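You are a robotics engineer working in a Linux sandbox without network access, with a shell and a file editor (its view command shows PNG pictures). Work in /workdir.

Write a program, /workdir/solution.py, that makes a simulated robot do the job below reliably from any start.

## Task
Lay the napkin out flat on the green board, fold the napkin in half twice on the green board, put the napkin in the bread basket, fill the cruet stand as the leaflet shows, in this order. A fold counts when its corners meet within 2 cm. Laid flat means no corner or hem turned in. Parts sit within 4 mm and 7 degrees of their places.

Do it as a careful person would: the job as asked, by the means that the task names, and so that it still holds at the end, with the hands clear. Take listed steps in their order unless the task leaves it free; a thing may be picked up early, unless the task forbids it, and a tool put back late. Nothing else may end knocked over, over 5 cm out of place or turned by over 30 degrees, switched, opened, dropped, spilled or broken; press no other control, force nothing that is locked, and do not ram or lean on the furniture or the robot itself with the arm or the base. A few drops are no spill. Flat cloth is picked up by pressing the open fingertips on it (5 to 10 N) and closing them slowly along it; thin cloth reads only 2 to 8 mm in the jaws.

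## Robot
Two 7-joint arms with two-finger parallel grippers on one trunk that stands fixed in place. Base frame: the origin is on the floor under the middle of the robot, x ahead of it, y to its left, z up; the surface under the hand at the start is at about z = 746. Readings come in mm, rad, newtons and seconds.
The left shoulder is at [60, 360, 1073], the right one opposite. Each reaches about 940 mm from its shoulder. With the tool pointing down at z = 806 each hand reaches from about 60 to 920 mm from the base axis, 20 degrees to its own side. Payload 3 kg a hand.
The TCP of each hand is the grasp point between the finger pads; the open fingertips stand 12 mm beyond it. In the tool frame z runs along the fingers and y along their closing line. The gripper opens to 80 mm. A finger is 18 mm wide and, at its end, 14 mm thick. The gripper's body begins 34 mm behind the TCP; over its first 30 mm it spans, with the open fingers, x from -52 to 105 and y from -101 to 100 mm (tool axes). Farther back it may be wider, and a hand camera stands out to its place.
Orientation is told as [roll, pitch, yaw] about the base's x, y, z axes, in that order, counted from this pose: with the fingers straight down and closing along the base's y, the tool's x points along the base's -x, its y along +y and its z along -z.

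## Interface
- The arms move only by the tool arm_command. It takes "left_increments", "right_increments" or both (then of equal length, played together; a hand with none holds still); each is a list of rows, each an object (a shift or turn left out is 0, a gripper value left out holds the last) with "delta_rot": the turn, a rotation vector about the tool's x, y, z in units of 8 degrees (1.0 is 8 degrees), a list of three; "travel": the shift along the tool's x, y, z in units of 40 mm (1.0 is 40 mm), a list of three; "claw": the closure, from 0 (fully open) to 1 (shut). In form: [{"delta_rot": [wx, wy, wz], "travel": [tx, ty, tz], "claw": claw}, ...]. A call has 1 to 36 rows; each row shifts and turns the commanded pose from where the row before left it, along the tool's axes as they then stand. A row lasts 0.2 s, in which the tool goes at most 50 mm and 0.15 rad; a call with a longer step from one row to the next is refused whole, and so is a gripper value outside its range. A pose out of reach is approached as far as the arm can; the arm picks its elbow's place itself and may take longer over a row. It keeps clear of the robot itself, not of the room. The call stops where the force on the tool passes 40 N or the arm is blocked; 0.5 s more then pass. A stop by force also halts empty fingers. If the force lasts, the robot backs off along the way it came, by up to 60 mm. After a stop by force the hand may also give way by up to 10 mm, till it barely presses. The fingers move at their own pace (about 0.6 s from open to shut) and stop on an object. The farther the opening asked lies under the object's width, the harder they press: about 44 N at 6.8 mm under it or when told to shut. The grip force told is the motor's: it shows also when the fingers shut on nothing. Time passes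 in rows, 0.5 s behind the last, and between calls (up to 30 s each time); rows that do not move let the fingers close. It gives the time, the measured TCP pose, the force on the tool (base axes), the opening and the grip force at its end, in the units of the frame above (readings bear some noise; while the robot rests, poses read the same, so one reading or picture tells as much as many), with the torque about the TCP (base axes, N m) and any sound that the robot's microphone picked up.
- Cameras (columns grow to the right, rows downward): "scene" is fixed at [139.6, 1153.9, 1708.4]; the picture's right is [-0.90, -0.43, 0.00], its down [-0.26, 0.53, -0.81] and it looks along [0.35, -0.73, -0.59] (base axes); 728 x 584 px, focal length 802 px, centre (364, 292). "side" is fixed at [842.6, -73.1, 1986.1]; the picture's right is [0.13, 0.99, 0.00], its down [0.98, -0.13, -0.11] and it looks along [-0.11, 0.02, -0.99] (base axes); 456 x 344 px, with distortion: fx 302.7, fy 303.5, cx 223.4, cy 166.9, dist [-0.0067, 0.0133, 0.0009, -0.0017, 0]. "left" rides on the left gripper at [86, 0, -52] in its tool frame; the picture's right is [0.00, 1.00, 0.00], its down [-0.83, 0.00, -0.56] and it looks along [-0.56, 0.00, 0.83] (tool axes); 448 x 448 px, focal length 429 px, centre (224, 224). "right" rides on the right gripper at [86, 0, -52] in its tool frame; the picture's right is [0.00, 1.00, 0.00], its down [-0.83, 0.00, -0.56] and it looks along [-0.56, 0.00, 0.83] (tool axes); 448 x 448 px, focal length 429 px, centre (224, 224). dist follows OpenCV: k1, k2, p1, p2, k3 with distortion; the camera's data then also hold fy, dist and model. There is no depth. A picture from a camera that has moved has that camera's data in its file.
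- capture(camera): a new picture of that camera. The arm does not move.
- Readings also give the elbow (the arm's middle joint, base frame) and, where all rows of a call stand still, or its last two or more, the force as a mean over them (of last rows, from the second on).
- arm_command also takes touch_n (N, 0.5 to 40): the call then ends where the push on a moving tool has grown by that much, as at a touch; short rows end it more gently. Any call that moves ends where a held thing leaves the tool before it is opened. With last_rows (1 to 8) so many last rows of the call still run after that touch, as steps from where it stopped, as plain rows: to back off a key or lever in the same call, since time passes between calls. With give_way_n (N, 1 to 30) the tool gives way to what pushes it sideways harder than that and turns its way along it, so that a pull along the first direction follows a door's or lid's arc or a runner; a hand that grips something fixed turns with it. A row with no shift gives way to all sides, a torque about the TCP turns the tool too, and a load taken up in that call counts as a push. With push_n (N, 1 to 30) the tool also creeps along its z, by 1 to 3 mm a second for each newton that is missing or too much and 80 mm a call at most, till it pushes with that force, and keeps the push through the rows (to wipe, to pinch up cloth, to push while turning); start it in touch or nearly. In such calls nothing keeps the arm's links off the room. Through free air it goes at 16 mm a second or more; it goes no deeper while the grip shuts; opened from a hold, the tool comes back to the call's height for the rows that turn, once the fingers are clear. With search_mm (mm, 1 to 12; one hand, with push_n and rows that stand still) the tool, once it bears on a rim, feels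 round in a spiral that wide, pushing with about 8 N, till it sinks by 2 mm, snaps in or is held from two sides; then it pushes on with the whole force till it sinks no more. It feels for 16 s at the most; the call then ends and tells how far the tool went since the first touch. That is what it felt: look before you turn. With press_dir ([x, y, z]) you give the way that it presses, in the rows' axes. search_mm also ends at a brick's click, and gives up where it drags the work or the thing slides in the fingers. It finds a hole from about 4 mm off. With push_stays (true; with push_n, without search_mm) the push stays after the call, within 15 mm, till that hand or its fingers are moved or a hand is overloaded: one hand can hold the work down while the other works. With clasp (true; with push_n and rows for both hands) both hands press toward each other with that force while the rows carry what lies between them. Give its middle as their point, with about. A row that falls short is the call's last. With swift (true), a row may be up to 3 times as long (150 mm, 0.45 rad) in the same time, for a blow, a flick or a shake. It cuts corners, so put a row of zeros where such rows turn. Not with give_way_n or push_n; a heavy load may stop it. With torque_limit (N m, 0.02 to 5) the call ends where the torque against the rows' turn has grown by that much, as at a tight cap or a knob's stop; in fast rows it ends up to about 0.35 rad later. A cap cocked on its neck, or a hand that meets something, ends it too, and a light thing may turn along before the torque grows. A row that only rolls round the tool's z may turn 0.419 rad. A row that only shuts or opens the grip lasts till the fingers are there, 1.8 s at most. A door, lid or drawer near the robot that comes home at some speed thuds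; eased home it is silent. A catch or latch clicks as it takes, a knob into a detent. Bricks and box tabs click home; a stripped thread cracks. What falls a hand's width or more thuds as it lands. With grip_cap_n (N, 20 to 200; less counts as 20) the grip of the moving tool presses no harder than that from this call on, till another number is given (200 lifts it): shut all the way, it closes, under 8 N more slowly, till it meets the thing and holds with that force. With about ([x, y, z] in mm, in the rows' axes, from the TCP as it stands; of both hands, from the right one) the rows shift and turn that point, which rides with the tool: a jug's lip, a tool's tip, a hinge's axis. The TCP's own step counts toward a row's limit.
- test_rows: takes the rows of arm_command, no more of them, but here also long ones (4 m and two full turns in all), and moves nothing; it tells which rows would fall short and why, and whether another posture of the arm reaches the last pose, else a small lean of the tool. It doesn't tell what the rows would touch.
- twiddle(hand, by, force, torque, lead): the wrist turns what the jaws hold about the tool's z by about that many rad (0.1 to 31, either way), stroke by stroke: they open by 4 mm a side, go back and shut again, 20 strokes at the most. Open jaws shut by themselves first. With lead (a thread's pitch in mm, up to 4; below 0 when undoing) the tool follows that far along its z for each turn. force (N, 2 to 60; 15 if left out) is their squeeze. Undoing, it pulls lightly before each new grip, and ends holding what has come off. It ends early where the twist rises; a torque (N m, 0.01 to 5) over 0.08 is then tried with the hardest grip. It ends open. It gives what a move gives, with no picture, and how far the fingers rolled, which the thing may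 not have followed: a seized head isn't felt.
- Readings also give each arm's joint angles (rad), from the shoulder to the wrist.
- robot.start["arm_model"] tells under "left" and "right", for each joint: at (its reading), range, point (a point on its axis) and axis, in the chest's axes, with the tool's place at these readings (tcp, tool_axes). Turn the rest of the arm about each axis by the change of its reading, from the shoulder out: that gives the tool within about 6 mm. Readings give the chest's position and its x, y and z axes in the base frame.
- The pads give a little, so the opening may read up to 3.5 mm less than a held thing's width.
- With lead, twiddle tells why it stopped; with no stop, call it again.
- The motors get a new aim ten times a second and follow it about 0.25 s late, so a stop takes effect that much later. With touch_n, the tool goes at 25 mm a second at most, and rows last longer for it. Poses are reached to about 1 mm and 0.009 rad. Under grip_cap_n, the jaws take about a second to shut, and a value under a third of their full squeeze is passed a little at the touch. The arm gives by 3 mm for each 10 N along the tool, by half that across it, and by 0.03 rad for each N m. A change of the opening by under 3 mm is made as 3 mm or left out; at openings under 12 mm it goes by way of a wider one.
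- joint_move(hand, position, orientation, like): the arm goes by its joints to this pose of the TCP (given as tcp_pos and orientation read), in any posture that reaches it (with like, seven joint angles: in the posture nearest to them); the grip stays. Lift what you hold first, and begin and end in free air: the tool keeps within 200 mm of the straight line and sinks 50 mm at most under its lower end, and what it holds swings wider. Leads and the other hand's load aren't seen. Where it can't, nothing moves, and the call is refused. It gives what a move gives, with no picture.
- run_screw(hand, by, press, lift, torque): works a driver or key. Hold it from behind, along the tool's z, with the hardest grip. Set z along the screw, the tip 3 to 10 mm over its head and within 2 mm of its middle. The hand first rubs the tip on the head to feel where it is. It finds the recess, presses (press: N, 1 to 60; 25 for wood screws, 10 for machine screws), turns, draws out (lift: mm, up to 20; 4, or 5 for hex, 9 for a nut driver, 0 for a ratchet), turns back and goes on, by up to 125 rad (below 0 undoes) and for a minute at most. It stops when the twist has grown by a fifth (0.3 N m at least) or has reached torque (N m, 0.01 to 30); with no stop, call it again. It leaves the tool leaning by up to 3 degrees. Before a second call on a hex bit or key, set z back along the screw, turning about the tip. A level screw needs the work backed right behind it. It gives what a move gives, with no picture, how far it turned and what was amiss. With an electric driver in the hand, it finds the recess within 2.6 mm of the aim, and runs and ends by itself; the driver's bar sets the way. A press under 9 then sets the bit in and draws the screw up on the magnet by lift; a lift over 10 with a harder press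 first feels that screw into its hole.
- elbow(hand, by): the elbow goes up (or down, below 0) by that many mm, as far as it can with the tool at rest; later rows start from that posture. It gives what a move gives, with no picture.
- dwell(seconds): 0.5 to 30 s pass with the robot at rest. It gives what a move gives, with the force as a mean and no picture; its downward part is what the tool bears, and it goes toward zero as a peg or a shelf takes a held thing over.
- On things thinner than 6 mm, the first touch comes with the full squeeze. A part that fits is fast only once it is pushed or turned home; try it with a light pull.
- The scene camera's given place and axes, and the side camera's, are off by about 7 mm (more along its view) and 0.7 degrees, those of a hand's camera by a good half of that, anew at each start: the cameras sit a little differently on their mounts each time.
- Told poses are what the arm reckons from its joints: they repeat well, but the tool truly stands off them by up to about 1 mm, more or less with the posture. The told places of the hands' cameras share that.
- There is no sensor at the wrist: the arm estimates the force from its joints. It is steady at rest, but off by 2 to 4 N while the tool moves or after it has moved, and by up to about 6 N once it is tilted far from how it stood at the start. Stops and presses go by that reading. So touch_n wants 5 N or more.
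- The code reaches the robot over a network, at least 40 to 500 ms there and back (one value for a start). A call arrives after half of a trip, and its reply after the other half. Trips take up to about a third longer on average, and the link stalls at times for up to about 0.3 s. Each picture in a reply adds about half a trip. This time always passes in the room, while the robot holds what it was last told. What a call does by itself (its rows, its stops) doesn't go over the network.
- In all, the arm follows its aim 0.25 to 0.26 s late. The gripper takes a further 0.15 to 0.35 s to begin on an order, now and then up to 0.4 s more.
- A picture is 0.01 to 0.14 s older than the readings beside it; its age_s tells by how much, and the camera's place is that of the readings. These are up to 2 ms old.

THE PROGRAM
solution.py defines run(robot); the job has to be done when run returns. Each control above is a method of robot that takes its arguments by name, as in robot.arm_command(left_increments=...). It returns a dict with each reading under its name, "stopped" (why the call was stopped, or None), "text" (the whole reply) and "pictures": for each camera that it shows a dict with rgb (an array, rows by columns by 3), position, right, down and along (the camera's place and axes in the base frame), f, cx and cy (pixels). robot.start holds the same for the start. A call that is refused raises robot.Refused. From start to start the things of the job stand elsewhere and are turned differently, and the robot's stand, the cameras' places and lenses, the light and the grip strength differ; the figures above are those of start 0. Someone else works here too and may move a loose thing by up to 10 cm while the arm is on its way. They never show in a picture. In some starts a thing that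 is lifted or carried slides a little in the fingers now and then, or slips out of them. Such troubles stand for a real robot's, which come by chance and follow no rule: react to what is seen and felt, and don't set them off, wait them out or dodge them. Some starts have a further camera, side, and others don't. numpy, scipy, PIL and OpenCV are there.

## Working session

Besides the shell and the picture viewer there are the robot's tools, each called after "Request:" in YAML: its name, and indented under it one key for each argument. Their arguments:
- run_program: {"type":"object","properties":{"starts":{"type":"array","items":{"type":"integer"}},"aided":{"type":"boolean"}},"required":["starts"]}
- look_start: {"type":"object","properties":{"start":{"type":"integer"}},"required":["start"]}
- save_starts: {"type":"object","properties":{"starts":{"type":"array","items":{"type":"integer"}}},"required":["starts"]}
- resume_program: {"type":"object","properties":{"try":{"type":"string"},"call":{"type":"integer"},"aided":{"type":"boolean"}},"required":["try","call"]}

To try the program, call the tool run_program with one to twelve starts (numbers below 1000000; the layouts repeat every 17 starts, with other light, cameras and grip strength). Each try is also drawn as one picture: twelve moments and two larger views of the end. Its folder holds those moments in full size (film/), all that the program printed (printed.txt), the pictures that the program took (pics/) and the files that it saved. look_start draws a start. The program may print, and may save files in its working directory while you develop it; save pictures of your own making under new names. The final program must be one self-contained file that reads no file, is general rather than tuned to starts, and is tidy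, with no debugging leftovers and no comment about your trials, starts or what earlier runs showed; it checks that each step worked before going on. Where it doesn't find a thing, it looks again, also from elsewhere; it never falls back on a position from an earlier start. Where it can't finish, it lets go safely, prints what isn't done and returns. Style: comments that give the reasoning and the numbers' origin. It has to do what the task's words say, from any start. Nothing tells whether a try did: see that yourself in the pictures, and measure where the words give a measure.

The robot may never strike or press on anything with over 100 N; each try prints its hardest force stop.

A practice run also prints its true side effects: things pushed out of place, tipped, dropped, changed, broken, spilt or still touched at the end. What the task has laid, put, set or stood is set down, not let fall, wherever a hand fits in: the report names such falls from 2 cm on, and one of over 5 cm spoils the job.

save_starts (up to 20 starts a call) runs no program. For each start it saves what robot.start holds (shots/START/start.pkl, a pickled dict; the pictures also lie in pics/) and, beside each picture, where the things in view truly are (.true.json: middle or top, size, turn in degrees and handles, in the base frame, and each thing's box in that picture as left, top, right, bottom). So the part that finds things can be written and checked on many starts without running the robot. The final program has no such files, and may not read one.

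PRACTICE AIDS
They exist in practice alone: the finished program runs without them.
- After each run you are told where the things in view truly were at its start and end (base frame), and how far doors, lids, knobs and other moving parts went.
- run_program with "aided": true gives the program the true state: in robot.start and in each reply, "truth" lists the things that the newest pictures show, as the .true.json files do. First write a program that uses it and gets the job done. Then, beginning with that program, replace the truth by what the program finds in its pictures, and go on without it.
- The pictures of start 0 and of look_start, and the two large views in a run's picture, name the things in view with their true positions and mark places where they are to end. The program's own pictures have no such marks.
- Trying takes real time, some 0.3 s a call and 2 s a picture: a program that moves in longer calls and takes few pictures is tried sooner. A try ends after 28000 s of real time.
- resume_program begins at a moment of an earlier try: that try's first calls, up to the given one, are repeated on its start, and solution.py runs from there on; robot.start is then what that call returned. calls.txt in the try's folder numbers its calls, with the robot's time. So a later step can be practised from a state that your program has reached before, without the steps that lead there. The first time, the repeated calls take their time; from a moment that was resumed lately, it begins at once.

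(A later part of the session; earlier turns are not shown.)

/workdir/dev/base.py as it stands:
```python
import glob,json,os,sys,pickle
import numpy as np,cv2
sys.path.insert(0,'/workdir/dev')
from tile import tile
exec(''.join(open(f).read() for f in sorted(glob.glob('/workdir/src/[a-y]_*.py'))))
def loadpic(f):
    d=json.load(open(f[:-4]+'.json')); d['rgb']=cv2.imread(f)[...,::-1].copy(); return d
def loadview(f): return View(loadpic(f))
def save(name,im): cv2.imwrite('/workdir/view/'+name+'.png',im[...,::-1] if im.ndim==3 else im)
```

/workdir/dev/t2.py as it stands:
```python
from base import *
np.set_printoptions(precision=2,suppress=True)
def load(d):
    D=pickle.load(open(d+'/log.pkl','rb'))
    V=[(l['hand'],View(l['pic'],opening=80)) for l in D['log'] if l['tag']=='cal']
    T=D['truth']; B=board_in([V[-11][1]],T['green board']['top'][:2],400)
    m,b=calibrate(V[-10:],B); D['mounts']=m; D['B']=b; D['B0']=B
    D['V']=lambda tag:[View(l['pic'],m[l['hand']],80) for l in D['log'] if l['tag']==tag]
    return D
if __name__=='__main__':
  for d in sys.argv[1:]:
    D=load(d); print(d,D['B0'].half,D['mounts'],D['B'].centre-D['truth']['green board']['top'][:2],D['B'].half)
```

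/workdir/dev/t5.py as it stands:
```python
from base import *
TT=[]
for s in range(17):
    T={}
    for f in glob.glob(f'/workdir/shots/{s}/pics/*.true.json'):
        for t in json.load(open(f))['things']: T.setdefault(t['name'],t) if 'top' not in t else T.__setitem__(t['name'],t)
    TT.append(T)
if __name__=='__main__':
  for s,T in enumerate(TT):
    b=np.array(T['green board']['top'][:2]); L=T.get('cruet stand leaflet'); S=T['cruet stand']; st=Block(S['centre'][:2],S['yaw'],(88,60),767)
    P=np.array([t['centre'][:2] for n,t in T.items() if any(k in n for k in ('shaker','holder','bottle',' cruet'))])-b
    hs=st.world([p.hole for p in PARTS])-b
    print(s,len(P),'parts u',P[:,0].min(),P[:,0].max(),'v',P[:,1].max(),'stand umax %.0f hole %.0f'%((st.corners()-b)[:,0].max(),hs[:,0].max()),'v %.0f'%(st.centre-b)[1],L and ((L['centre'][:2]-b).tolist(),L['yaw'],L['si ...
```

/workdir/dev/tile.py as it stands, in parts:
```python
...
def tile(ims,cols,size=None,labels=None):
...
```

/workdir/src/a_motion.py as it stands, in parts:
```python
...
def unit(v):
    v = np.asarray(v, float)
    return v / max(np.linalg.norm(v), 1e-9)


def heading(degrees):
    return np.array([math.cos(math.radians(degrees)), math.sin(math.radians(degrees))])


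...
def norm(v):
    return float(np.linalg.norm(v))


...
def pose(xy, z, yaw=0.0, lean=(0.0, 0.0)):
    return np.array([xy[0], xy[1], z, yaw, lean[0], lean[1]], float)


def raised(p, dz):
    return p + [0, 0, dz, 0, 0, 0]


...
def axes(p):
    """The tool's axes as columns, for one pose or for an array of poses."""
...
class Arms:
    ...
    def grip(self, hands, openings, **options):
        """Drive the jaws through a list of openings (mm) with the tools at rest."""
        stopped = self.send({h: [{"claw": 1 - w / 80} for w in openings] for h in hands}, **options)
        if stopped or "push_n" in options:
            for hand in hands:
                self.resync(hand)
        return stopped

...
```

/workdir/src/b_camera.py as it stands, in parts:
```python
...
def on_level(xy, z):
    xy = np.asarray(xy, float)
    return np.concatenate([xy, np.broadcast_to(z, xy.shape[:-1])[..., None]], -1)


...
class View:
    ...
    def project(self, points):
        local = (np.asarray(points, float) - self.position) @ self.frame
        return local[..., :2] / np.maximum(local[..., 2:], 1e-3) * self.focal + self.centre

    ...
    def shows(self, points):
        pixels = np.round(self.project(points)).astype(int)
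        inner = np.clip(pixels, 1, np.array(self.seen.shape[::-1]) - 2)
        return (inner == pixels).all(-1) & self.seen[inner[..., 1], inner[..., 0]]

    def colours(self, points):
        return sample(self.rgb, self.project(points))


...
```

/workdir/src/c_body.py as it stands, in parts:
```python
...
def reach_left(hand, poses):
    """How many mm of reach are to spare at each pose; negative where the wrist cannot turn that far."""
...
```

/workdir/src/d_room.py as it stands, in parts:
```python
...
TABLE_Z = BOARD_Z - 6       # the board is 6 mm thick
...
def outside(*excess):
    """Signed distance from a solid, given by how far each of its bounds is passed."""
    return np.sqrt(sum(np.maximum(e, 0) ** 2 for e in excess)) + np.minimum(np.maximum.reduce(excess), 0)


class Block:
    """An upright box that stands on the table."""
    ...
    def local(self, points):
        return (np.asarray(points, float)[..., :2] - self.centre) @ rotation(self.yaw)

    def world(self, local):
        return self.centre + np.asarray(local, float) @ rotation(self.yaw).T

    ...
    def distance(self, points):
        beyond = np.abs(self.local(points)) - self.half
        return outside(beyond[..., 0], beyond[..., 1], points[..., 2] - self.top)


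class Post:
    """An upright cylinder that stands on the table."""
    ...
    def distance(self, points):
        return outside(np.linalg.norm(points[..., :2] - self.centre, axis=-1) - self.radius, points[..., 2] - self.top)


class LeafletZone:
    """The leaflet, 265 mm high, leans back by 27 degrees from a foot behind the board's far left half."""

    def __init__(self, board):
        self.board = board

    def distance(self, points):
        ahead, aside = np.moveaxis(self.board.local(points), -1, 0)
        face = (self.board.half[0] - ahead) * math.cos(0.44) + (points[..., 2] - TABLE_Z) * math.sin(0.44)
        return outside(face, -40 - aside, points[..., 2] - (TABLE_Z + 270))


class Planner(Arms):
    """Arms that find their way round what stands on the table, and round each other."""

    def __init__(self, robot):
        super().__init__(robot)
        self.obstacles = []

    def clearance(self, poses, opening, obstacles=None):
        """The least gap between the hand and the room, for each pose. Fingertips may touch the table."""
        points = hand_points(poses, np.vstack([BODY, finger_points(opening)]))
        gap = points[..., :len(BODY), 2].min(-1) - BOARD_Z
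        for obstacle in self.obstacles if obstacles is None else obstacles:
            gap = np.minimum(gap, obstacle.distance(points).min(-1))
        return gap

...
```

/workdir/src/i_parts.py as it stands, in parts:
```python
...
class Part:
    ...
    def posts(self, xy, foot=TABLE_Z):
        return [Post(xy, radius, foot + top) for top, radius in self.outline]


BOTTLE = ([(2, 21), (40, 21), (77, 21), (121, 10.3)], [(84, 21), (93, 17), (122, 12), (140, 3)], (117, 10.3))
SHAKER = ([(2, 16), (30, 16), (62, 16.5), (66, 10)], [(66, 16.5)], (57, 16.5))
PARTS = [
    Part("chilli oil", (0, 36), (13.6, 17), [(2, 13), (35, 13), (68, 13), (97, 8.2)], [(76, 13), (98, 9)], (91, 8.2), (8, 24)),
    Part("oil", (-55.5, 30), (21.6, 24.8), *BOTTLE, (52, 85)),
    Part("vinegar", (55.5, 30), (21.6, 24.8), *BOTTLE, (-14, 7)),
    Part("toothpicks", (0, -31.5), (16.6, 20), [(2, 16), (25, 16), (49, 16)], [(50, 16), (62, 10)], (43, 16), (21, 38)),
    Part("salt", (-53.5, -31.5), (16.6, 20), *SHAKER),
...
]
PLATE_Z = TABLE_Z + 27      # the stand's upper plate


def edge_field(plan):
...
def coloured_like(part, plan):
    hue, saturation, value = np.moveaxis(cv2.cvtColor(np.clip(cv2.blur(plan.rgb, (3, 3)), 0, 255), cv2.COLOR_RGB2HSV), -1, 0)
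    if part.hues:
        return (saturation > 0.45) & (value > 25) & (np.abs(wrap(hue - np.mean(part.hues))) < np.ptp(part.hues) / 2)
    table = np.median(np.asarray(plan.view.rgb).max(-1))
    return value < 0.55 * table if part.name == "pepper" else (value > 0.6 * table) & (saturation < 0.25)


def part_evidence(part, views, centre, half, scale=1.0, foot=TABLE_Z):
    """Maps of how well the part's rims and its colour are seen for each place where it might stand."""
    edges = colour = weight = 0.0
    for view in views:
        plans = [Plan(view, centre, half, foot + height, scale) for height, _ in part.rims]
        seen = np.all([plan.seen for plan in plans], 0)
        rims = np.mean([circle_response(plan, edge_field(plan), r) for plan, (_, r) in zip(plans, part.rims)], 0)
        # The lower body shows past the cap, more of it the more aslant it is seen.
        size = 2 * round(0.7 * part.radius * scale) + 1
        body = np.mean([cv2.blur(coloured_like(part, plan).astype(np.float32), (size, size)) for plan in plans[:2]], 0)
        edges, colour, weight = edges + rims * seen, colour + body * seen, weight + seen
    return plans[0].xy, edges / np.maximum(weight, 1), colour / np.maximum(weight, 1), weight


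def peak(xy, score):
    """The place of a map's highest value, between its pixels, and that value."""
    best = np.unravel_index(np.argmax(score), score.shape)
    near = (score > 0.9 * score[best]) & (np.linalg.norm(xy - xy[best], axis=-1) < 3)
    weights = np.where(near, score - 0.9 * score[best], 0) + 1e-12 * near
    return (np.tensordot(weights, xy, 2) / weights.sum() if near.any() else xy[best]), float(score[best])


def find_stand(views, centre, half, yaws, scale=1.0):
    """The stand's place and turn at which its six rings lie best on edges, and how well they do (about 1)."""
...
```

View /workdir/view/a.png

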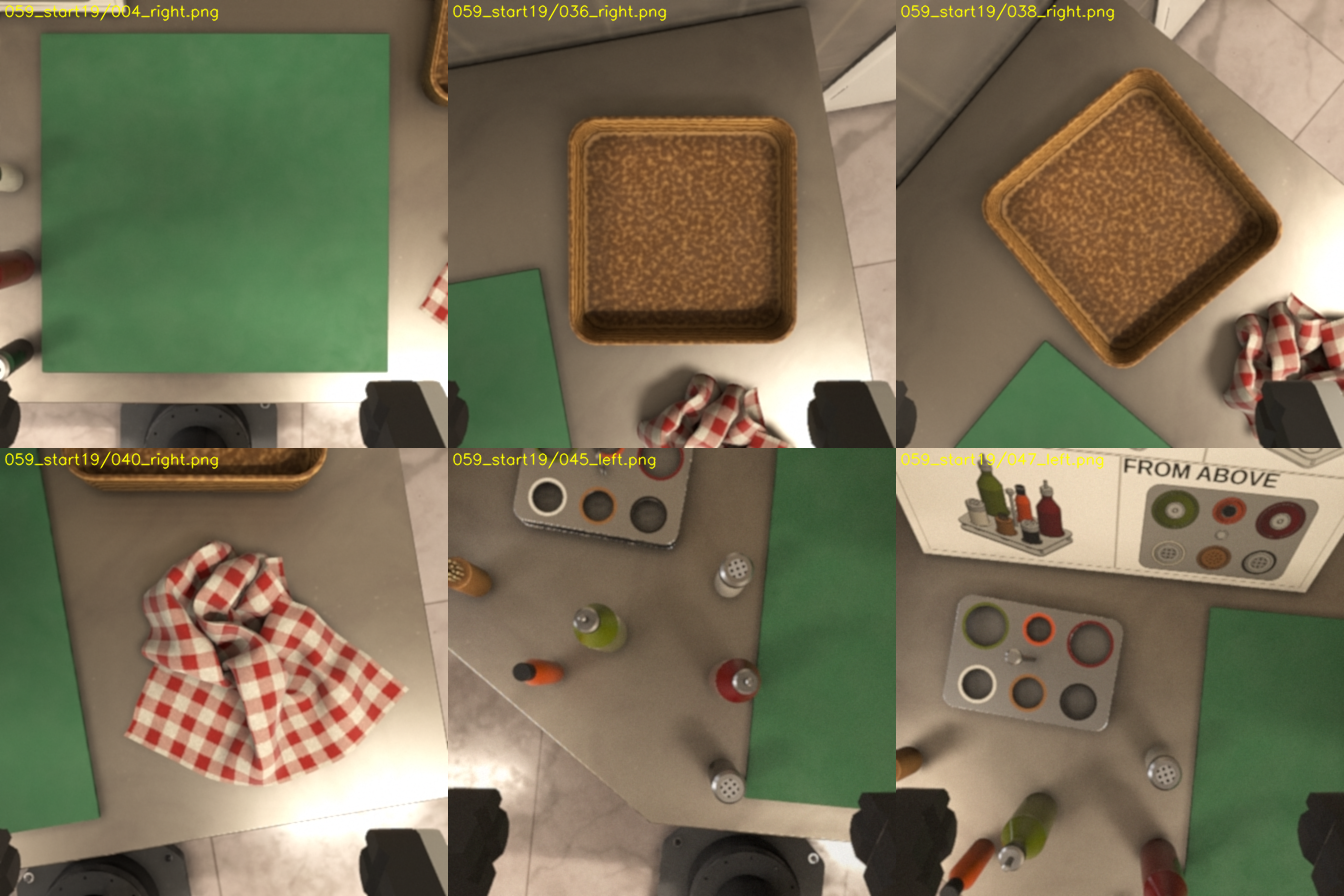

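View /workdir/start0/pics/000_scene.png

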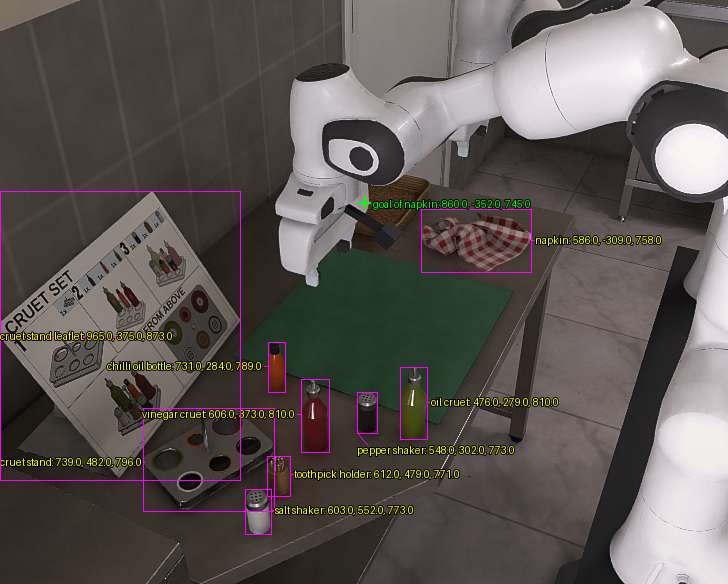

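```bash
cd /workdir/dev && python3 t4.py ../runs/058_start25 ../runs/059_start{19,21,30,33} 2>&1 | cut -c1-150; grep -c . ../runs/059_start19/calls.txt; python3 - <<'E'
import pickle
D=pickle.load(open('/workdir/runs/059_start19/log.pkl','rb'))
for k,t in D['truth'].items(): print(k,{a:b for a,b in t.items() if a not in('name','box')})
E
```

```text
../runs/058_start25
 stand [-1.67  0.19] -0.2 1.34 | [-1.13 -0.25] -0.2 1.75 | [-1.58  0.24] -0.2 1.67 | 2.5
  chilli oil [-1.07 -0.07] s0.98 e0.96 c0.72 w1  second s0.31 e0.34 c0.28 w4 [815. 321.] hover [-0.83 -0.41] e0.81 c1.00
  oil        [-1.03 -0.36] s0.95 e1.04 c0.62 w1  second s0.36 e0.85 c0.00 w2 [581. 325.] hover [-0.97 -0.5 ] e1.00 c0.72
  vinegar    [-1.37  0.14] s1.01 e0.85 c0.54 w2  second s0.32 e1.08 c0.00 w1 [842. 242.] 
  toothpicks [-1.37  0.14] s1.59 e0.81 c0.94 w4  second s0.80 e0.69 c0.86 w1 [953. 173.] hover [-1.73 -0.5 ] e0.75 c0.96
  salt       [-0.98 -0.55] s1.21 e0.67 c0.84 w3  second s0.96 e0.62 c0.69 w3 [739. 281.] hover [-0.73 -0.74] e0.82 c0.93
  pepper     [110.67 158.8 ] s0.50 e0.47 c0.37 w4  second s0.50 e0.47 c0.37 w4 [814. 326.] hover [-1.   -0.96] e0.68 c0.01
12.3
../runs/059_start19
 stand [-0.96  1.11] -0.7 1.07 | [-0.07  0.92] -0.8 1.46 | [-0.88  1.07] -0.6 1.38 | 2.3
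  chilli oil [-0.76  0.84] s1.46 e0.90 c0.85 w2  second s0.35 e0.46 c0.24 w2 [804. 336.] hover [-0.8   0.41] e0.74 c1.00
  oil        [-0.46  1.32] s0.99 e0.69 c0.61 w4  second s0.35 e0.46 c0.45 w1 [937. 204.] hover [0.18 0.5 ] e0.71 c0.76
  vinegar    [-0.68  0.87] s0.70 e0.88 c0.49 w1  second s0.33 e0.69 c0.00 w4 [605. 318.] 
  toothpicks [-0.86  1.03] s1.28 e0.64 c0.97 w3  second s0.79 e0.68 c0.86 w1 [900. 154.] hover [-1.   0.5] e0.61 c0.99
  salt       [-1.05  0.88] s0.78 e0.58 c0.64 w2  second s0.61 e0.51 c0.46 w4 [740. 391.] hover [-0.4   0.35] e0.77 c0.70
  pepper     [340.56 155.88] s0.45 e0.53 c0.29 w2  second s0.45 e0.53 c0.29 w2 [806. 333.] hover [-0.25 -0.16] e0.56 c0.02
10.9
../runs/059_start21
 stand [-1.12 -0.22] 0.1 1.08 | [-1.12 -2.72] -0.0 1.75 | [-0.62 -1.22] -0.0 1.65 | 2.7
  chilli oil [-1.22 -1.28] s1.60 e0.84 c0.91 w3  second s0.32 e0.34 c0.30 w3 [669. 271.] hover [-0.07 -2.07] e0.87 c1.00
  oil        [-1.  -0.3] s0.89 e0.72 c0.57 w2  second s0.36 e0.85 c0.00 w2 [618. 451.] hover [ 0.71 -1.  ] e0.77 c0.88
  vinegar    [-1.33  0.77] s0.82 e0.85 c0.38 w2  second s0.31 e1.02 c0.01 w1 [661. 220.] 
  toothpicks [-0.21 -0.38] s1.42 e0.71 c0.97 w3  second s0.49 e0.82 c0.08 w4 [597. 273.] hover [ 0.5  -2.01] e0.63 c0.96
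  salt       [-0.72 -0.67] s0.86 e0.59 c0.73 w2  second s0.70 e0.54 c0.62 w2 [422. 242.] hover [-0.16 -1.44] e0.78 c0.76
  pepper     [104.44 370.82] s0.42 e0.32 c1.00 w1  second s0.42 e0.32 c1.00 w1 [528. 614.] hover [ 0.04 -2.25] e0.61 c0.20
11.9
../runs/059_start30
 stand [1.21 0.29] -0.6 1.25 | [ 1.16 -0.47] -0.3 1.76 | [0.31 0.31] -0.2 1.62 | 2.4
  chilli oil [0.66 0.29] s1.55 e0.97 c0.84 w2  second s0.36 e0.40 c0.27 w4 [714. 444.] hover [0.2  0.09] e0.87 c1.00
  oil        [0.48 0.29] s1.02 e0.73 c0.69 w2  second s0.50 e1.06 c0.00 w3 [551. 388.] hover [0.5 0.3] e0.90 c0.90
  vinegar    [ 1.21 -0.71] s1.22 e1.06 c0.43 w3  second s0.31 e0.73 c0.00 w2 [442. 412.] 
  toothpicks [ 0.77 -0.2 ] s0.77 e0.63 c0.93 w1  second s0.73 e0.62 c0.88 w1 [866. 340.] hover [0.5  0.28] e0.67 c0.94
  salt       [216.51  61.53] s0.74 e0.72 c0.42 w2  second s0.74 e0.72 c0.42 w2 [694. 380.] hover [ 1.   -0.17] e0.74 c0.65
  pepper     [148.01 -22.29] s0.50 e0.46 c0.39 w4  second s0.50 e0.46 c0.39 w4 [713. 447.] hover [ 1.   -0.71] e0.64 c0.02
11.2
../runs/059_start33
 stand [-0.4   1.16] -0.1 1.38 | [-0.13  1.4 ] -0.6 1.86 | [-1.46  1.43] -0.3 1.79 | 2.6
  chilli oil [-0.22  0.99] s1.39 e0.81 c0.92 w2  second s0.36 e0.44 c0.27 w2 [805. 452.] hover [-0.41  0.2 ] e0.86 c1.00
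  oil        [0.48 0.95] s1.08 e0.86 c0.49 w4  second s0.32 e1.07 c0.00 w1 [518. 325.] hover [-0.    0.35] e0.99 c0.71
  vinegar    [0.18 0.42] s0.88 e1.07 c0.52 w1  second s0.41 e0.86 c0.00 w4 [616. 488.] 
  toothpicks [0.48 0.42] s1.23 e0.99 c0.94 w1  second s0.60 e0.51 c0.86 w1 [918. 242.] hover [-0.83 -0.5 ] e0.74 c0.92
  salt       [0.03 0.76] s1.06 e0.60 c0.81 w3  second s0.75 e0.49 c0.66 w4 [724. 477.] hover [-0.3   0.04] e0.75 c0.88
  pepper     [ 167.23 -144.16] s0.51 e0.44 c0.43 w3  second s0.51 e0.44 c0.43 w3 [809. 458.] hover [-0.57 -0.42] e0.67 c0.12
12.2
54
napkin {'centre': [583.0, -438.0, 754.0], 'corners': [[444.0, -435.0, 741.0], [517.0, -598.0, 741.0], [693.0, -442.0, 742.0], [518.0, -307.0, 743.0]], 'top_z': 791.0, 'own_corners': [[635.0, -415.0, 741.0], [669.0, -494.0, 741.0], [517.0, -598.0, 741.0], [518.0, -307.0, 743.0]], 'lies_open': 0.41}
green board {'top': [645.0, -60.0, 746.0], 'size': [420.0, 410.0], 'yaw': 90.0}
bread basket {'top': [864.0, -440.0, 745.0], 'size': [227.0, 227.0], 'yaw': -100.0}
cruet stand {'centre': [769.0, 334.0, 796.0], 'size': [176.0, 120.0, 113.0], 'yaw': -94.0, 'tilt': 0, 'foot_top_z': [740.0, 853.0]}
oil cruet {'centre': [606.0, 317.0, 810.0], 'size': [42.0, 42.0, 140.0], 'yaw': 13.0, 'tilt': 0, 'foot_top_z': [740.0, 880.0]}
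chilli oil bottle {'centre': [558.0, 375.0, 789.0], 'size': [26.0, 26.0, 98.0], 'yaw': -102.0, 'tilt': 0, 'foot_top_z': [740.0, 838.0]}
vinegar cruet {'centre': [568.0, 180.0, 810.0], 'size': [42.0, 42.0, 140.0], 'yaw': -47.0, 'tilt': 0, 'foot_top_z': [740.0, 880.0]}
salt shaker {'centre': [675.0, 189.0, 773.0], 'size': [33.0, 33.0, 66.0], 'yaw': -64.0, 'tilt': 0, 'foot_top_z': [740.0, 806.0]}
toothpick holder {'centre': [649.0, 467.0, 771.0], 'size': [32.0, 32.0, 62.0], 'yaw': 41.0, 'tilt': 0, 'foot_top_z': [740.0, 802.0]}
pepper shaker {'centre': [465.0, 177.0, 773.0], 'size': [33.0, 33.0, 66.0], 'yaw': -46.0, 'tilt': 0, 'foot_top_z': [740.0, 806.0]}
cruet stand leaflet {'centre': [973.0, 258.0, 873.0], 'size': [420.0, 193.0, 265.0], 'yaw': -90.0, 'tilt': 0, 'foot_top_z': [740.0, 1005.0]}
```

```bash
cd /workdir && python3 - <<'E'
import re
p='src/i_parts.py'; s=open(p).read()
s=s.replace('''    table = np.median(np.asarray(plan.view.rgb).max(-1))
    return value < 0.55 * table if part.name == "pepper" else (value > 0.6 * table) & (saturation < 0.25)
''','''    return (saturation < 0.4) | (value < 40)


def side_brightness(part, xy, views, foot=TABLE_Z):
    """The body's brightness under the cap as a share of the cap's: over 0.8 for salt, under 0.5 for pepper."""
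    shares, weights = [], []
    for view in views:
        toward = view.position[:2] - xy
        side = on_level(np.tile(xy + unit(toward) * part.radius, (8, 1)), foot + np.linspace(8, 38, 8))
        cap = on_level([xy + heading(a) * 0.8 * part.radius for a in range(0, 360, 30)], foot + part.height - 2)
        if view.shows(side).all() and view.shows(cap).all():
            shares.append(np.median(view.colours(side).mean(-1)) / np.median(view.colours(cap).mean(-1)))
            weights.append((norm(toward) / norm(view.position - side[0])) ** 2)
    return np.average(shares, weights=weights) if shares else math.nan
''')
s=s.replace('''PLATE_Z = TABLE_Z + 27      # the stand's upper plate
''','''PLATE_Z = TABLE_Z + 27      # the stand's upper plate
FLOOR_Z = TABLE_Z + 2       # and its lower one, on which the parts stand
''')
s+='''

def find_parts(wanted, views, centre, half, free):
    """Where the wanted parts stand, by name. `free` tells the room round each of an array of points."""
    spots, shakers = {}, []
    for part in sorted(wanted, key=lambda p: p.hues is None):
        xy, edges, colour, weight = part_evidence(part, views, centre, half)
        room = np.min([free(on_level(xy, TABLE_Z + 10))] +
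                      [np.linalg.norm(xy - spot, axis=-1) - 13 for spot in spots.values()], 0)
        # A part's own rims score 0.5 to 1.1 and chance edges under 0.45; a second view makes it surer.
        spot, score = peak(xy, edges * (0.3 + colour) * np.minimum(weight, 2.5) ** 0.5 *
                           (room > part.radius - 4) * (edges > 0.42) * (colour > 0.2))
        if score > 0.45:
            spots[part.name] = spot
            shakers += [] if part.hues else [part]
    if len(shakers) == 2:
        first, second = (side_brightness(part, spots[part.name], views) for part in shakers)
        if first < second:
            spots["salt"], spots["pepper"] = spots["pepper"], spots["salt"]
    return spots
'''
open(p,'w').write(s)
E
cat > dev/t4.py <<'E'
from t2 import *
import time
NAMES={'chilli oil':'chilli oil bottle','oil':'oil cruet','vinegar':'vinegar cruet','toothpicks':'toothpick holder','salt':'salt shaker','pepper':'pepper shaker'}
for d in sys.argv[1:]:
    D=load(d); T=D['truth']; B=D['B']; V=D['V']('parts'); c=B.world((20,400)); t=time.time(); print(d)
    st,sc=find_stand(V,c,340,np.arange(0,360,3))
    S=find_parts(PARTS,V,c,300,lambda p:np.minimum(st.distance(p),LeafletZone(B).distance(p)+12))
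    print({n:(S[n]-T[NAMES[n]]['centre'][:2]).round(1).tolist() for n in S})
    for p in PARTS[-2:]:
        tr=np.array(T[NAMES[p.name]]['centre'][:2])
        print('  ',p.name,[round(side_brightness(p,tr,[v]),2) for v in V],round(side_brightness(p,tr,V),2),'hover',round(side_brightness(p,tr,D['V']('hover '+NAMES[p.name])),2))
    print(round(time.time()-t,1))
E
cd dev; python3 t4.py ../runs/058_start25 ../runs/059_start{19,21,30,33} 2>&1 | sed 's/np.float64//g'; python3 -c "
from t5 import *
print([T['cruet stand']['yaw'] for T in TT]); print([T['bread basket']['yaw'] for T in TT if 'bread basket' in T])"
```

```text
../runs/058_start25
{'chilli oil': [-1.1, -0.1], 'oil': [-1.0, -0.4], 'vinegar': [-1.4, 0.1], 'toothpicks': [-1.4, 0.1], 'salt': [-1.0, -0.6], 'pepper': [-1.4, -0.5]}
   salt [(1.03), (0.44), nan, (1.65)] 0.99 hover 1.7
   pepper [(0.66), (0.36), nan, nan] 0.48 hover 0.51
11.5
../runs/059_start19
{'chilli oil': [-0.8, 0.8], 'oil': [-0.5, 1.3], 'vinegar': [-0.7, 0.9], 'toothpicks': [-0.9, 1.0], 'salt': [-1.0, 0.8], 'pepper': [-1.1, 1.2]}
   salt [(1.26), (0.7), nan, nan] 1.0 hover 1.06
   pepper [(0.37), nan, nan, nan] 0.37 hover 0.5
11.6
../runs/059_start21
{'chilli oil': [-1.2, -1.3], 'oil': [-1.0, -0.3], 'vinegar': [-1.3, 0.8], 'toothpicks': [-0.2, -0.4], 'salt': [-0.7, -0.7], 'pepper': [-1.3, -0.9]}
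   salt [(1.48), (0.44), nan, nan] 0.6 hover 1.19
   pepper [(0.58), nan, nan, (0.35)] 0.37 hover 0.51
11.4
../runs/059_start30
{'chilli oil': [0.7, 0.3], 'oil': [0.5, 0.3], 'vinegar': [1.2, -0.7], 'toothpicks': [0.8, -0.2], 'salt': [-2.2, -4.2], 'pepper': [1.2, -0.4]}
   salt [(1.0), nan, nan, nan] 1.0 hover 0.84
   pepper [(0.63), (0.28), (0.26), (0.63)] 0.35 hover 0.5
11.5
../runs/059_start33
{'chilli oil': [-0.2, 1.0], 'oil': [0.5, 0.9], 'vinegar': [0.2, 0.4], 'toothpicks': [0.5, 0.4], 'salt': [0.1, 0.7], 'pepper': [-0.0, 0.4]}
   salt [(0.85), (0.53), nan, (0.95)] 0.76 hover 1.22
   pepper [nan, nan, (0.44), (0.68)] 0.5 hover 0.49
12.2
[-112.0, -103.0, -94.0, -4.0, -90.0, -85.0, -76.0, 13.0, -20.0, 86.0, 109.0, -99.0, -85.0, -15.0, 88.0, 1.0, -65.0]
[-89.0, -80.0, -100.0, -78.0, -91.0, -100.0, -80.0, -62.0, -93.0, -93.0, -70.0, -100.0, -88.0, -77.0, -104.0, -100.0, -67.0]
```

```bash
cd /workdir/dev && cat > t6.py <<'E'
from t2 import *
NAMES={'salt':'salt shaker','pepper':'pepper shaker'}
ims=[]
for d in sys.argv[1:]:
    D=load(d); T=D['truth']; V=D['V']('parts')
    for p in PARTS[-2:]:
        tr=np.array(T[NAMES[p.name]]['centre'][:2]); row=[]
        for v in (D['V']('hover '+NAMES[p.name])+[v for v in V if v.shows(np.r_[tr,770.])]+[None]*3)[:4]:
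            if v is None: ims.append(np.zeros((100,100,3),np.uint8)); continue
            c=v.project(np.r_[tr,770.]); r=55*429/norm(v.position-np.r_[tr,770])
            ims.append(cv2.resize(cv2.getRectSubPix(v.rgb,(int(2*r),int(2*r)),tuple(map(float,c))),(150,150),interpolation=cv2.INTER_CUBIC))
save('a',tile(ims,8))
E
python3 t6.py ../runs/058_start25 ../runs/059_start{19,21,30,33}
```

```text
(no output)
```

View /workdir/view/a.png

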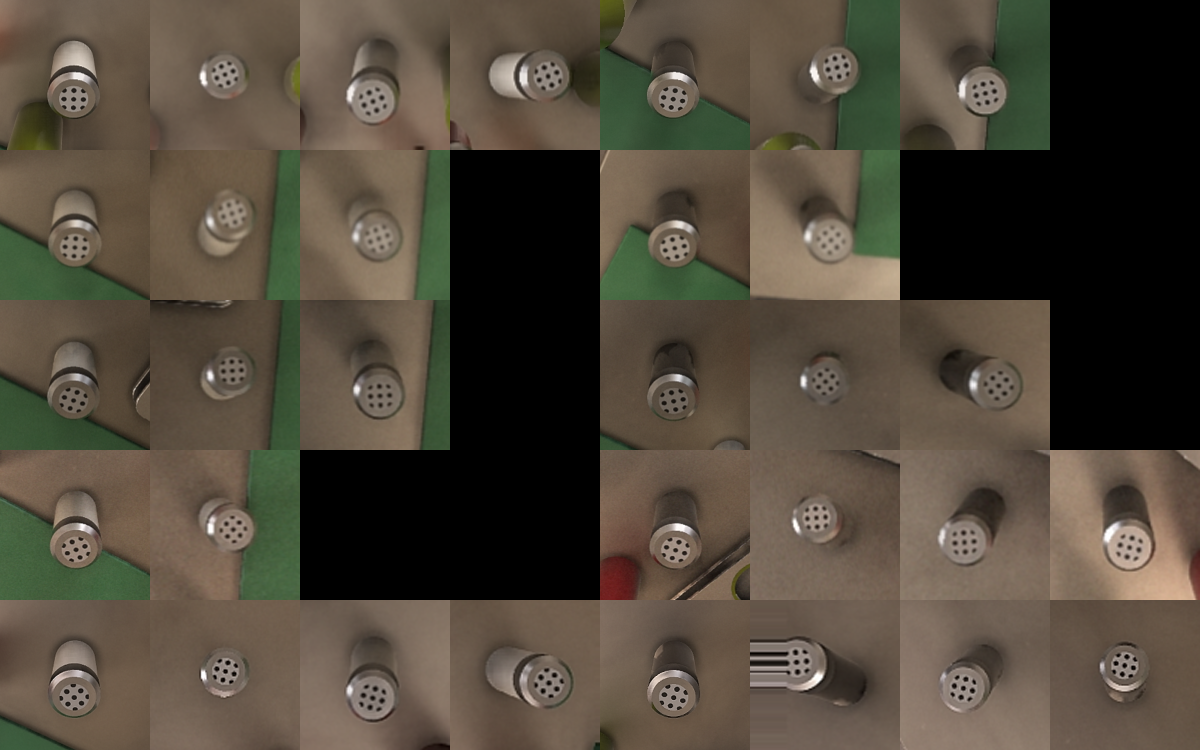

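```bash
cd /workdir && python3 - <<'E'
p='src/i_parts.py'; s=open(p).read()
a=s.index('def side_brightness'); b=s.index('def part_evidence')
s=s[:a]+'''def side_brightness(part, xy, view):
    """The body's brightness as a share of the cap's: from the lit side about 1 for salt and 0.5 for pepper."""
    side = on_level(np.tile(xy + unit(view.position[:2] - xy) * part.radius, (8, 1)), TABLE_Z + np.linspace(8, 38, 8))
    cap = on_level([xy + heading(a) * 0.8 * part.radius for a in range(0, 360, 30)], TABLE_Z + part.height - 2)
    return float(np.median(view.colours(side).mean(-1)) / np.median(view.colours(cap).mean(-1)))


'''+s[b:]
a=s.index('def find_parts')
s=s[:a]+'''def find_parts(wanted, views, centre, half, room_at):
    """Where the wanted parts stand; the two shakers are not told apart. `room_at` gives the free room round points."""
    spots = {}
    for part in sorted(wanted, key=lambda p: p.hues is None):
        xy, edges, colour, weight = part_evidence(part, views, centre, half)
        room = np.min([room_at(on_level(xy, TABLE_Z + 10))] +
                      [np.linalg.norm(xy - spot, axis=-1) - other.radius for other, spot in spots.items()], 0)
        # A part's own rims score 0.5 to 1.1 and chance edges under 0.45; a second view makes it surer.
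        spot, score = peak(xy, edges * (0.3 + colour) * np.minimum(weight, 2.5) ** 0.5 *
                           (room > part.radius - 4) * (edges > 0.42) * (colour > 0.2))
        if score > 0.45:
            spots[part] = spot
    return spots
'''
open(p,'w').write(s)
E
cat > src/j_cruet.py <<'E'


# ----------------------------------------------------------------------------- filling the cruet stand

HOVER_Z = TABLE_Z + 175     # open fingertips clear the bottles' spouts by 20 mm
JAW_ROOM = 9.0              # on each side of a part, coming down; half of it going up from the stand


def stand_solids(stand):
    post = stand.world((0, 4))
    return [stand, Post(post, 7, TABLE_Z + 114)]


def part_points(part, lean):
    """The outline of a held part in the tool's axes."""
    rims = [np.r_[heading(a) * radius, z - part.grip[0]] for a in range(0, 360, 30)
            for z, radius in [(0, part.radius)] + part.outline]
    return np.array(rims) @ axes(pose((0, 0), 0, 0, (lean, 0)))


def upright_grips(planner, part, xy, foot, room, obstacles):
    """For each lean, the best pose that holds a standing part by its cap and can go straight up, with its cost.

    The tool leans only about its closing line, so that the pads stay upright."""
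    best = {}
    for lean in range(-36, 37, 6):
        poses = np.array([pose(xy, foot + part.grip[0], yaw, heading(yaw) * lean) for yaw in range(-200, 130, 6)])
        spare = np.minimum(reach_left("left", poses), reach_left("left", raised(poses, 60)))
        poses, spare = poses[spare > 8], spare[spare > 8]
        if len(poses):
            near = [o for o in obstacles if o.distance(on_level(xy, TABLE_Z + 60)) < 190]
            gap = np.min([planner.clearance(raised(poses, dz), 2 * (part.grip[1] + room), near) for dz in (0, 14, 32)], 0)
            cost = 160 / np.maximum(gap, 0.1) + 300 / spare + abs(lean) / 4 + np.abs(poses[:, 3] + 45) / 60
            if gap[np.argmin(cost)] > 2.5:
                best[lean] = cost.min(), poses[np.argmin(cost)], gap[np.argmin(cost)]
    return best
E
cat > dev/t7.py <<'E'
from t5 import *
import time
NAMES={'chilli oil':'chilli oil bottle','oil':'oil cruet','vinegar':'vinegar cruet','toothpicks':'toothpick holder','salt':'salt shaker','pepper':'pepper shaker'}
P=Planner.__new__(Planner)
for s in map(int,sys.argv[1:]):
    T=TT[s]; B=Block(T['green board']['top'][:2],0,(205,210),746); st=Block(T['cruet stand']['centre'][:2],T['cruet stand']['yaw'],(88,60),767)
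    at={p:(np.array(T[NAMES[p.name]]['centre'][:2]),TABLE_Z) for p in PARTS if NAMES[p.name] in T}; t=time.time(); print(s,st.yaw,end=': ')
    for p in PARTS:
        ob=stand_solids(st)+[LeafletZone(B)]+[q for o,(xy,z) in at.items() if o is not p for q in o.posts(xy,z)]
        b=upright_grips(P,p,st.world(p.hole),FLOOR_Z,4.5,ob)
        a=upright_grips(P,p,at[p][0],TABLE_Z,9,ob) if p in at else b
        k=min(set(a)&set(b),key=lambda k:a[k][0]+b[k][0],default=None)
        print(p.name[:4],'NONE %s %s'%(list(a),list(b)) if k is None else 'l%d y%d/%d g%d/%d'%(k,a[k][1][3],b[k][1][3],a[k][2],b[k][2]),end=' | ')
        at[p]=(st.world(p.hole),FLOOR_Z)
    print('%.0fs'%(time.time()-t),flush=True)
E
cd dev; (python3 t7.py 0 1 2 3 4 5 6 7 8 > /tmp/a.txt & python3 t7.py 9 10 11 12 13 14 15 16 > /tmp/b.txt; wait); cat /tmp/a.txt /tmp/b.txt
```

```text
0 -112.0: chil l0 y-74/-20 g67/14 | oil l0 y-2/-122 g60/33 | vine l0 y-44/-98 g57/35 | toot l-24 y-98/-176 g18/3 | salt l12 y-32/-68 g77/10 | pepp l0 y-44/-164 g85/8 | 10s
1 -103.0: chil l0 y-56/-14 g28/14 | oil l0 y-44/-44 g69/21 | vine l0 y-44/-74 g76/27 | toot l-6 y10/-176 g36/5 | salt l6 y-14/-56 g64/10 | pepp l6 y-44/28 g82/9 | 9s
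2 -94.0: chil l0 y-86/-2 g27/14 | oil l0 y-62/-44 g71/24 | vine l0 y-44/-56 g70/24 | toot l-6 y-44/-170 g66/5 | salt l6 y-98/-44 g53/8 | pepp l0 y-44/-146 g85/8 | 9s
3 -4.0: chil l0 y-14/-92 g45/14 | oil l0 y-32/-38 g74/26 | vine l0 y-68/-14 g64/34 | toot l-6 y-56/-80 g48/5 | salt l0 y-32/-134 g85/8 | pepp NONE [-36, -30, -24, -18, -12, -6, 0, 6, 12, 18, 24, 30, 36] [] | 10s
4 -90.0: chil l0 y4/-2 g39/14 | oil l0 y-50/-86 g62/37 | vine l0 y-26/-74 g62/34 | toot l-6 y-44/-164 g60/5 | salt l6 y4/-44 g47/9 | pepp l0 y-38/-140 g83/8 | 11s
5 -85.0: chil l0 y-20/4 g52/14 | oil l0 y-50/-50 g58/25 | vine l0 y-38/-44 g57/22 | toot l-6 y-86/-158 g61/5 | salt l6 y-44/-38 g82/10 | pepp l6 y-44/46 g82/9 | 8s
6 -76.0: chil l0 y-68/16 g42/14 | oil l0 y-50/-74 g61/38 | vine l0 y-50/-50 g60/30 | toot l-6 y-80/-152 g57/5 | salt l12 y-44/-32 g79/10 | pepp l0 y10/-128 g55/8 | 11s
7 13.0: chil l0 y-32/-74 g20/14 | oil l0 y-2/10 g58/38 | vine l6 y-44/-8 g75/30 | toot l-6 y-50/-92 g61/5 | salt l12 y-8/58 g49/10 | pepp l0 y-32/-38 g35/8 | 8s
8 -20.0: chil l0 y-56/-110 g29/14 | oil l0 y-50/-20 g47/38 | vine l12 y-44/4 g69/29 | toot l-6 y-134/-122 g23/5 | salt l6 y-14/28 g54/10 | pepp l-24 y-122/-128 g73/3 | 9s
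9 86.0: chil l0 y10/-2 g65/14 | oil l0 y-50/-98 g66/37 | vine l0 y-26/-92 g46/38 | toot l-6 y58/-20 g21/5 | salt l0 y-14/-44 g36/8 | pepp l0 y-32/34 g85/8 | 12s
10 109.0: chil l0 y-62/16 g18/14 | oil l0 y-44/-68 g101/38 | vine l0 y-44/-68 g53/38 | toot l-6 y-80/4 g28/5 | salt l0 y-50/-20 g70/8 | pepp l0 y-44/58 g85/8 | 9s
11 -99.0: chil l0 y-44/-8 g64/14 | oil l0 y-44/-44 g54/22 | vine l0 y-44/-62 g85/25 | toot l-6 y-26/-176 g67/5 | salt l6 y-56/-50 g49/9 | pepp l6 y-44/34 g82/10 | 8s
12 -85.0: chil l0 y-122/4 g27/14 | oil l0 y-80/-62 g63/29 | vine l0 y-44/-50 g90/25 | toot l-6 y-44/-158 g29/5 | salt l6 y22/-38 g58/10 | pepp l6 y-38/46 g82/9 | 10s
13 -15.0: chil l6 y-2/-104 g44/17 | oil l0 y-44/-14 g65/39 | vine l0 y-110/-20 g66/35 | toot l-6 y-38/-92 g32/5 | salt l6 y-62/34 g69/9 | pepp l-18 y-152/-44 g28/3 | 10s
14 88.0: chil l6 y-74/-2 g27/17 | oil l0 y-44/-92 g63/38 | vine l0 y-44/-74 g66/33 | toot l6 y-20/-2 g55/3 | salt l0 y-8/-2 g36/2 | pepp l0 y-44/-2 g85/2 | 10s
15 1.0: chil l0 y-50/-86 g55/14 | oil l0 y-44/-8 g73/36 | vine l0 y-32/-8 g50/35 | toot l-6 y-140/-74 g42/5 | salt l0 y-44/-128 g72/8 | pepp l0 y-134/-44 g17/5 | 11s
16 -65.0: chil l0 y-32/22 g51/14 | oil l0 y-44/-62 g73/38 | vine l6 y-44/-32 g58/25 | toot l-6 y-26/-140 g68/5 | salt l12 y-38/-20 g75/10 | pepp l0 y-44/-116 g85/8 | 8s
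```

```bash
cd /workdir && sed -i 's/\[(66, 16.5)\], (57, 16.5))/[(66, 16.5)], (62, 16.5))/; s/(43, 16), (21, 38))/(48, 16), (21, 38))/; s/(91, 8.2)/(94, 8.2)/' src/i_parts.py && sed -i 's/range(-36, 37, 6)/range(-48, 49, 6)/' src/j_cruet.py && cd dev && (python3 t7.py 0 3 8 7 > /tmp/a.txt & python3 t7.py 13 14 15 16 > /tmp/b.txt; wait); cat /tmp/a.txt /tmp/b.txt; python3 -c "
from t5 import *
for s in (3,8,13,14): print(s,TT[s]['cruet stand'],TT[s].get('cruet stand leaflet'))"
```

```text
0 -112.0: chil l0 y-74/-26 g68/16 | oil l0 y-2/-122 g60/33 | vine l0 y-44/-98 g57/35 | toot l30 y46/-50 g20/8 | salt l0 y-44/118 g72/9 | pepp l6 y-44/22 g87/10 | 12s
3 -4.0: chil l0 y-14/-92 g46/16 | oil l0 y-32/-38 g74/26 | vine l0 y-68/-14 g64/34 | toot l-6 y-56/-86 g49/10 | salt l0 y-32/-134 g87/9 | pepp l-48 y-110/-128 g53/3 | 12s
8 -20.0: chil l0 y-56/-110 g30/17 | oil l0 y-50/-20 g47/38 | vine l12 y-44/4 g69/29 | toot l-6 y-134/-122 g27/10 | salt l6 y-14/28 g56/10 | pepp l-36 y-134/-134 g69/6 | 13s
7 13.0: chil l0 y-32/-74 g22/16 | oil l0 y-2/10 g58/38 | vine l6 y-44/-8 g75/30 | toot l-6 y-50/-86 g65/10 | salt l12 y-8/58 g51/10 | pepp l0 y-38/-38 g36/9 | 10s
13 -15.0: chil l0 y-14/-104 g34/16 | oil l0 y-44/-14 g65/39 | vine l0 y-110/-20 g66/35 | toot l-6 y-38/-92 g34/10 | salt l0 y-62/-146 g74/8 | pepp l-6 y-44/-50 g28/4 | 12s
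14 88.0: chil l0 y-74/-2 g24/17 | oil l0 y-44/-92 g63/38 | vine l0 y-44/-74 g66/33 | toot l6 y-20/-2 g58/3 | salt l0 y-8/-2 g39/2 | pepp l12 y-44/22 g85/4 | 12s
15 1.0: chil l0 y-50/-86 g55/16 | oil l0 y-44/-8 g73/36 | vine l0 y-32/-8 g50/35 | toot l-6 y-140/-80 g45/10 | salt l0 y-44/-128 g75/9 | pepp l6 y-32/-50 g20/6 | 15s
16 -65.0: chil l0 y-32/22 g52/16 | oil l0 y-44/-62 g73/38 | vine l6 y-44/-32 g58/25 | toot l-6 y-26/-146 g73/10 | salt l6 y-38/-20 g77/10 | pepp l0 y-44/-116 g89/9 | 10s
3 {'name': 'cruet stand', 'centre': [768.0, 439.0, 796.0], 'size': [176.0, 120.0, 113.0], 'yaw': -4.0, 'tilt': 0, 'foot_top_z': [740.0, 853.0], 'box': [103, 211, 172, 278]} None
8 {'name': 'cruet stand', 'centre': [802.0, 292.0, 796.0], 'size': [176.0, 120.0, 113.0], 'yaw': -20.0, 'tilt': 0, 'foot_top_z': [740.0, 853.0], 'box': [221, 81, 266, 115]} {'name': 'cruet stand leaflet', 'centre': [1032.0, 272.0, 873.0], 'size': [420.0, 193.0, 265.0], 'yaw': -94.0, 'tilt': 0, 'foot_top_z': [740.0, 1005.0], 'box': [269, 8, 342, 145]}
13 {'name': 'cruet stand', 'centre': [701.0, 412.0, 796.0], 'size': [176.0, 120.0, 113.0], 'yaw': -15.0, 'tilt': 0, 'foot_top_z': [740.0, 853.0], 'box': [203, 87, 247, 120]} {'name': 'cruet stand leaflet', 'centre': [935.0, 445.0, 873.0], 'size': [420.0, 193.0, 265.0], 'yaw': -90.0, 'tilt': 0, 'foot_top_z': [740.0, 1005.0], 'box': [251, 15, 308, 140]}
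14 {'name': 'cruet stand', 'centre': [759.0, 388.0, 796.0], 'size': [176.0, 120.0, 113.0], 'yaw': 88.0, 'tilt': 0, 'foot_top_z': [740.0, 853.0], 'box': [303, 166, 347, 197]} {'name': 'cruet stand leaflet', 'centre': [947.0, 325.0, 873.0], 'size': [420.0, 193.0, 265.0], 'yaw': -90.0, 'tilt': 0, 'foot_top_z': [740.0, 1005.0], 'box': [258, 203, 394, 258]}
```

```bash
cd /workdir && python3 - <<'E'
p='src/d_room.py'; s=open(p).read()
a=s.index('class LeafletZone'); b=s.index('class Planner')
s=s[:a]+'''class Leaflet:
    """The leaflet, 265 mm high, leans back by 27 degrees from its foot. It stands behind the board's left half."""

    def __init__(self, board, gap=0.0, turn=0.0):
        self.foot = Block(board.world((board.half[0] + gap, 310)), board.yaw + turn, (0, 0), TABLE_Z)

    def distance(self, points):
        ahead, aside = np.moveaxis(self.foot.local(points), -1, 0)
        face = (points[..., 2] - TABLE_Z) * math.sin(0.45) - ahead * math.cos(0.45)
        return outside(face, -350 - aside, points[..., 2] - (TABLE_Z + 270))


'''+s[b:]
open(p,'w').write(s)
p='src/i_parts.py'; s=open(p).read()
s+='''

def find_leaflet(views, board):
    """The leaflet's foot is a long step from the table to bright paper. Unseen, it is taken to touch the board."""
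    def step(leaflet):
        lines = on_level(leaflet.foot.world([[(u, v) for u in (-7, -3, 3, 7)] for v in range(-90, 91, 6)]), TABLE_Z)
        rises = [np.log(view.colours(lines[view.shows(lines).all(1)]).mean(-1) + 10) @ [-0.5, -0.5, 0.5, 0.5] for view in views]
        return np.clip(np.concatenate(rises), 0, 0.6).sum() / max(len(np.concatenate(rises)), len(lines))

    best = max((Leaflet(board, gap, turn) for gap in range(-10, 90, 3) for turn in range(-12, 13, 2)), key=step)
    return best if step(best) > 0.2 else Leaflet(board)
'''
open(p,'w').write(s)
E
sed -i 's/LeafletZone/Leaflet/g' src/*.py dev/y_common.py dev/t4.py dev/t7.py
cat > dev/t8.py <<'E'
from t2 import *
import time
for d in sys.argv[1:]:
    D=load(d); T=D['truth']; B=D['B']; V=D['V']('parts'); t=time.time()
    for v in V: v.rgb=v.rgb.astype(np.float32)
    L=find_leaflet(V,B); l=T['cruet stand leaflet']; LB=Block(l['centre'][:2],l['yaw']+90,(0,0),0)
    print(d,B.local(L.foot.centre),L.foot.yaw,'truth',LB.local(L.foot.centre),l['yaw']+90,round(time.time()-t,1))
E
cd dev; python3 t8.py ../runs/058_start25 ../runs/059_start{19,21,30,33}; python3 -c "
from t5 import *
for s,T in enumerate(TT):
    l=T.get('cruet stand leaflet'); b=T['green board']['top']
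    if l: print(s,l['centre'][0]-b[0],l['centre'][1]-b[1],l['yaw']+90,end=' | ')"
```

```text
../runs/058_start25 [240.05 310.  ] -3.910680866266585 truth [-96.44 -28.31] -4.0 0.6
../runs/059_start19 [233.87 310.  ] -0.06813725718234453 truth [-95.   -8.1] 0.0 0.6
../runs/059_start21 [219.04 310.  ] 4.043102003552894 truth [-95.8  113.55] 3.0 0.7
../runs/059_start30 [245.91 310.  ] -0.0706807140119905 truth [-93.98 -44.99] 0.0 0.7
../runs/059_start33 [249.08 310.  ] 0.009404701305262044 truth [-94.43  49.46] 0.0 0.6
0 320.0 335.0 6.0 | 1 345.0 282.0 1.0 | 2 328.0 318.0 0.0 | 4 320.0 200.0 3.0 | 8 337.0 332.0 -4.0 | 9 339.0 218.0 -1.0 | 10 312.0 263.0 2.0 | 11 339.0 305.0 2.0 | 12 316.0 373.0 -1.0 | 13 340.0 355.0 0.0 | 14 352.0 285.0 0.0 | 15 306.0 231.0 1.0 | 
```

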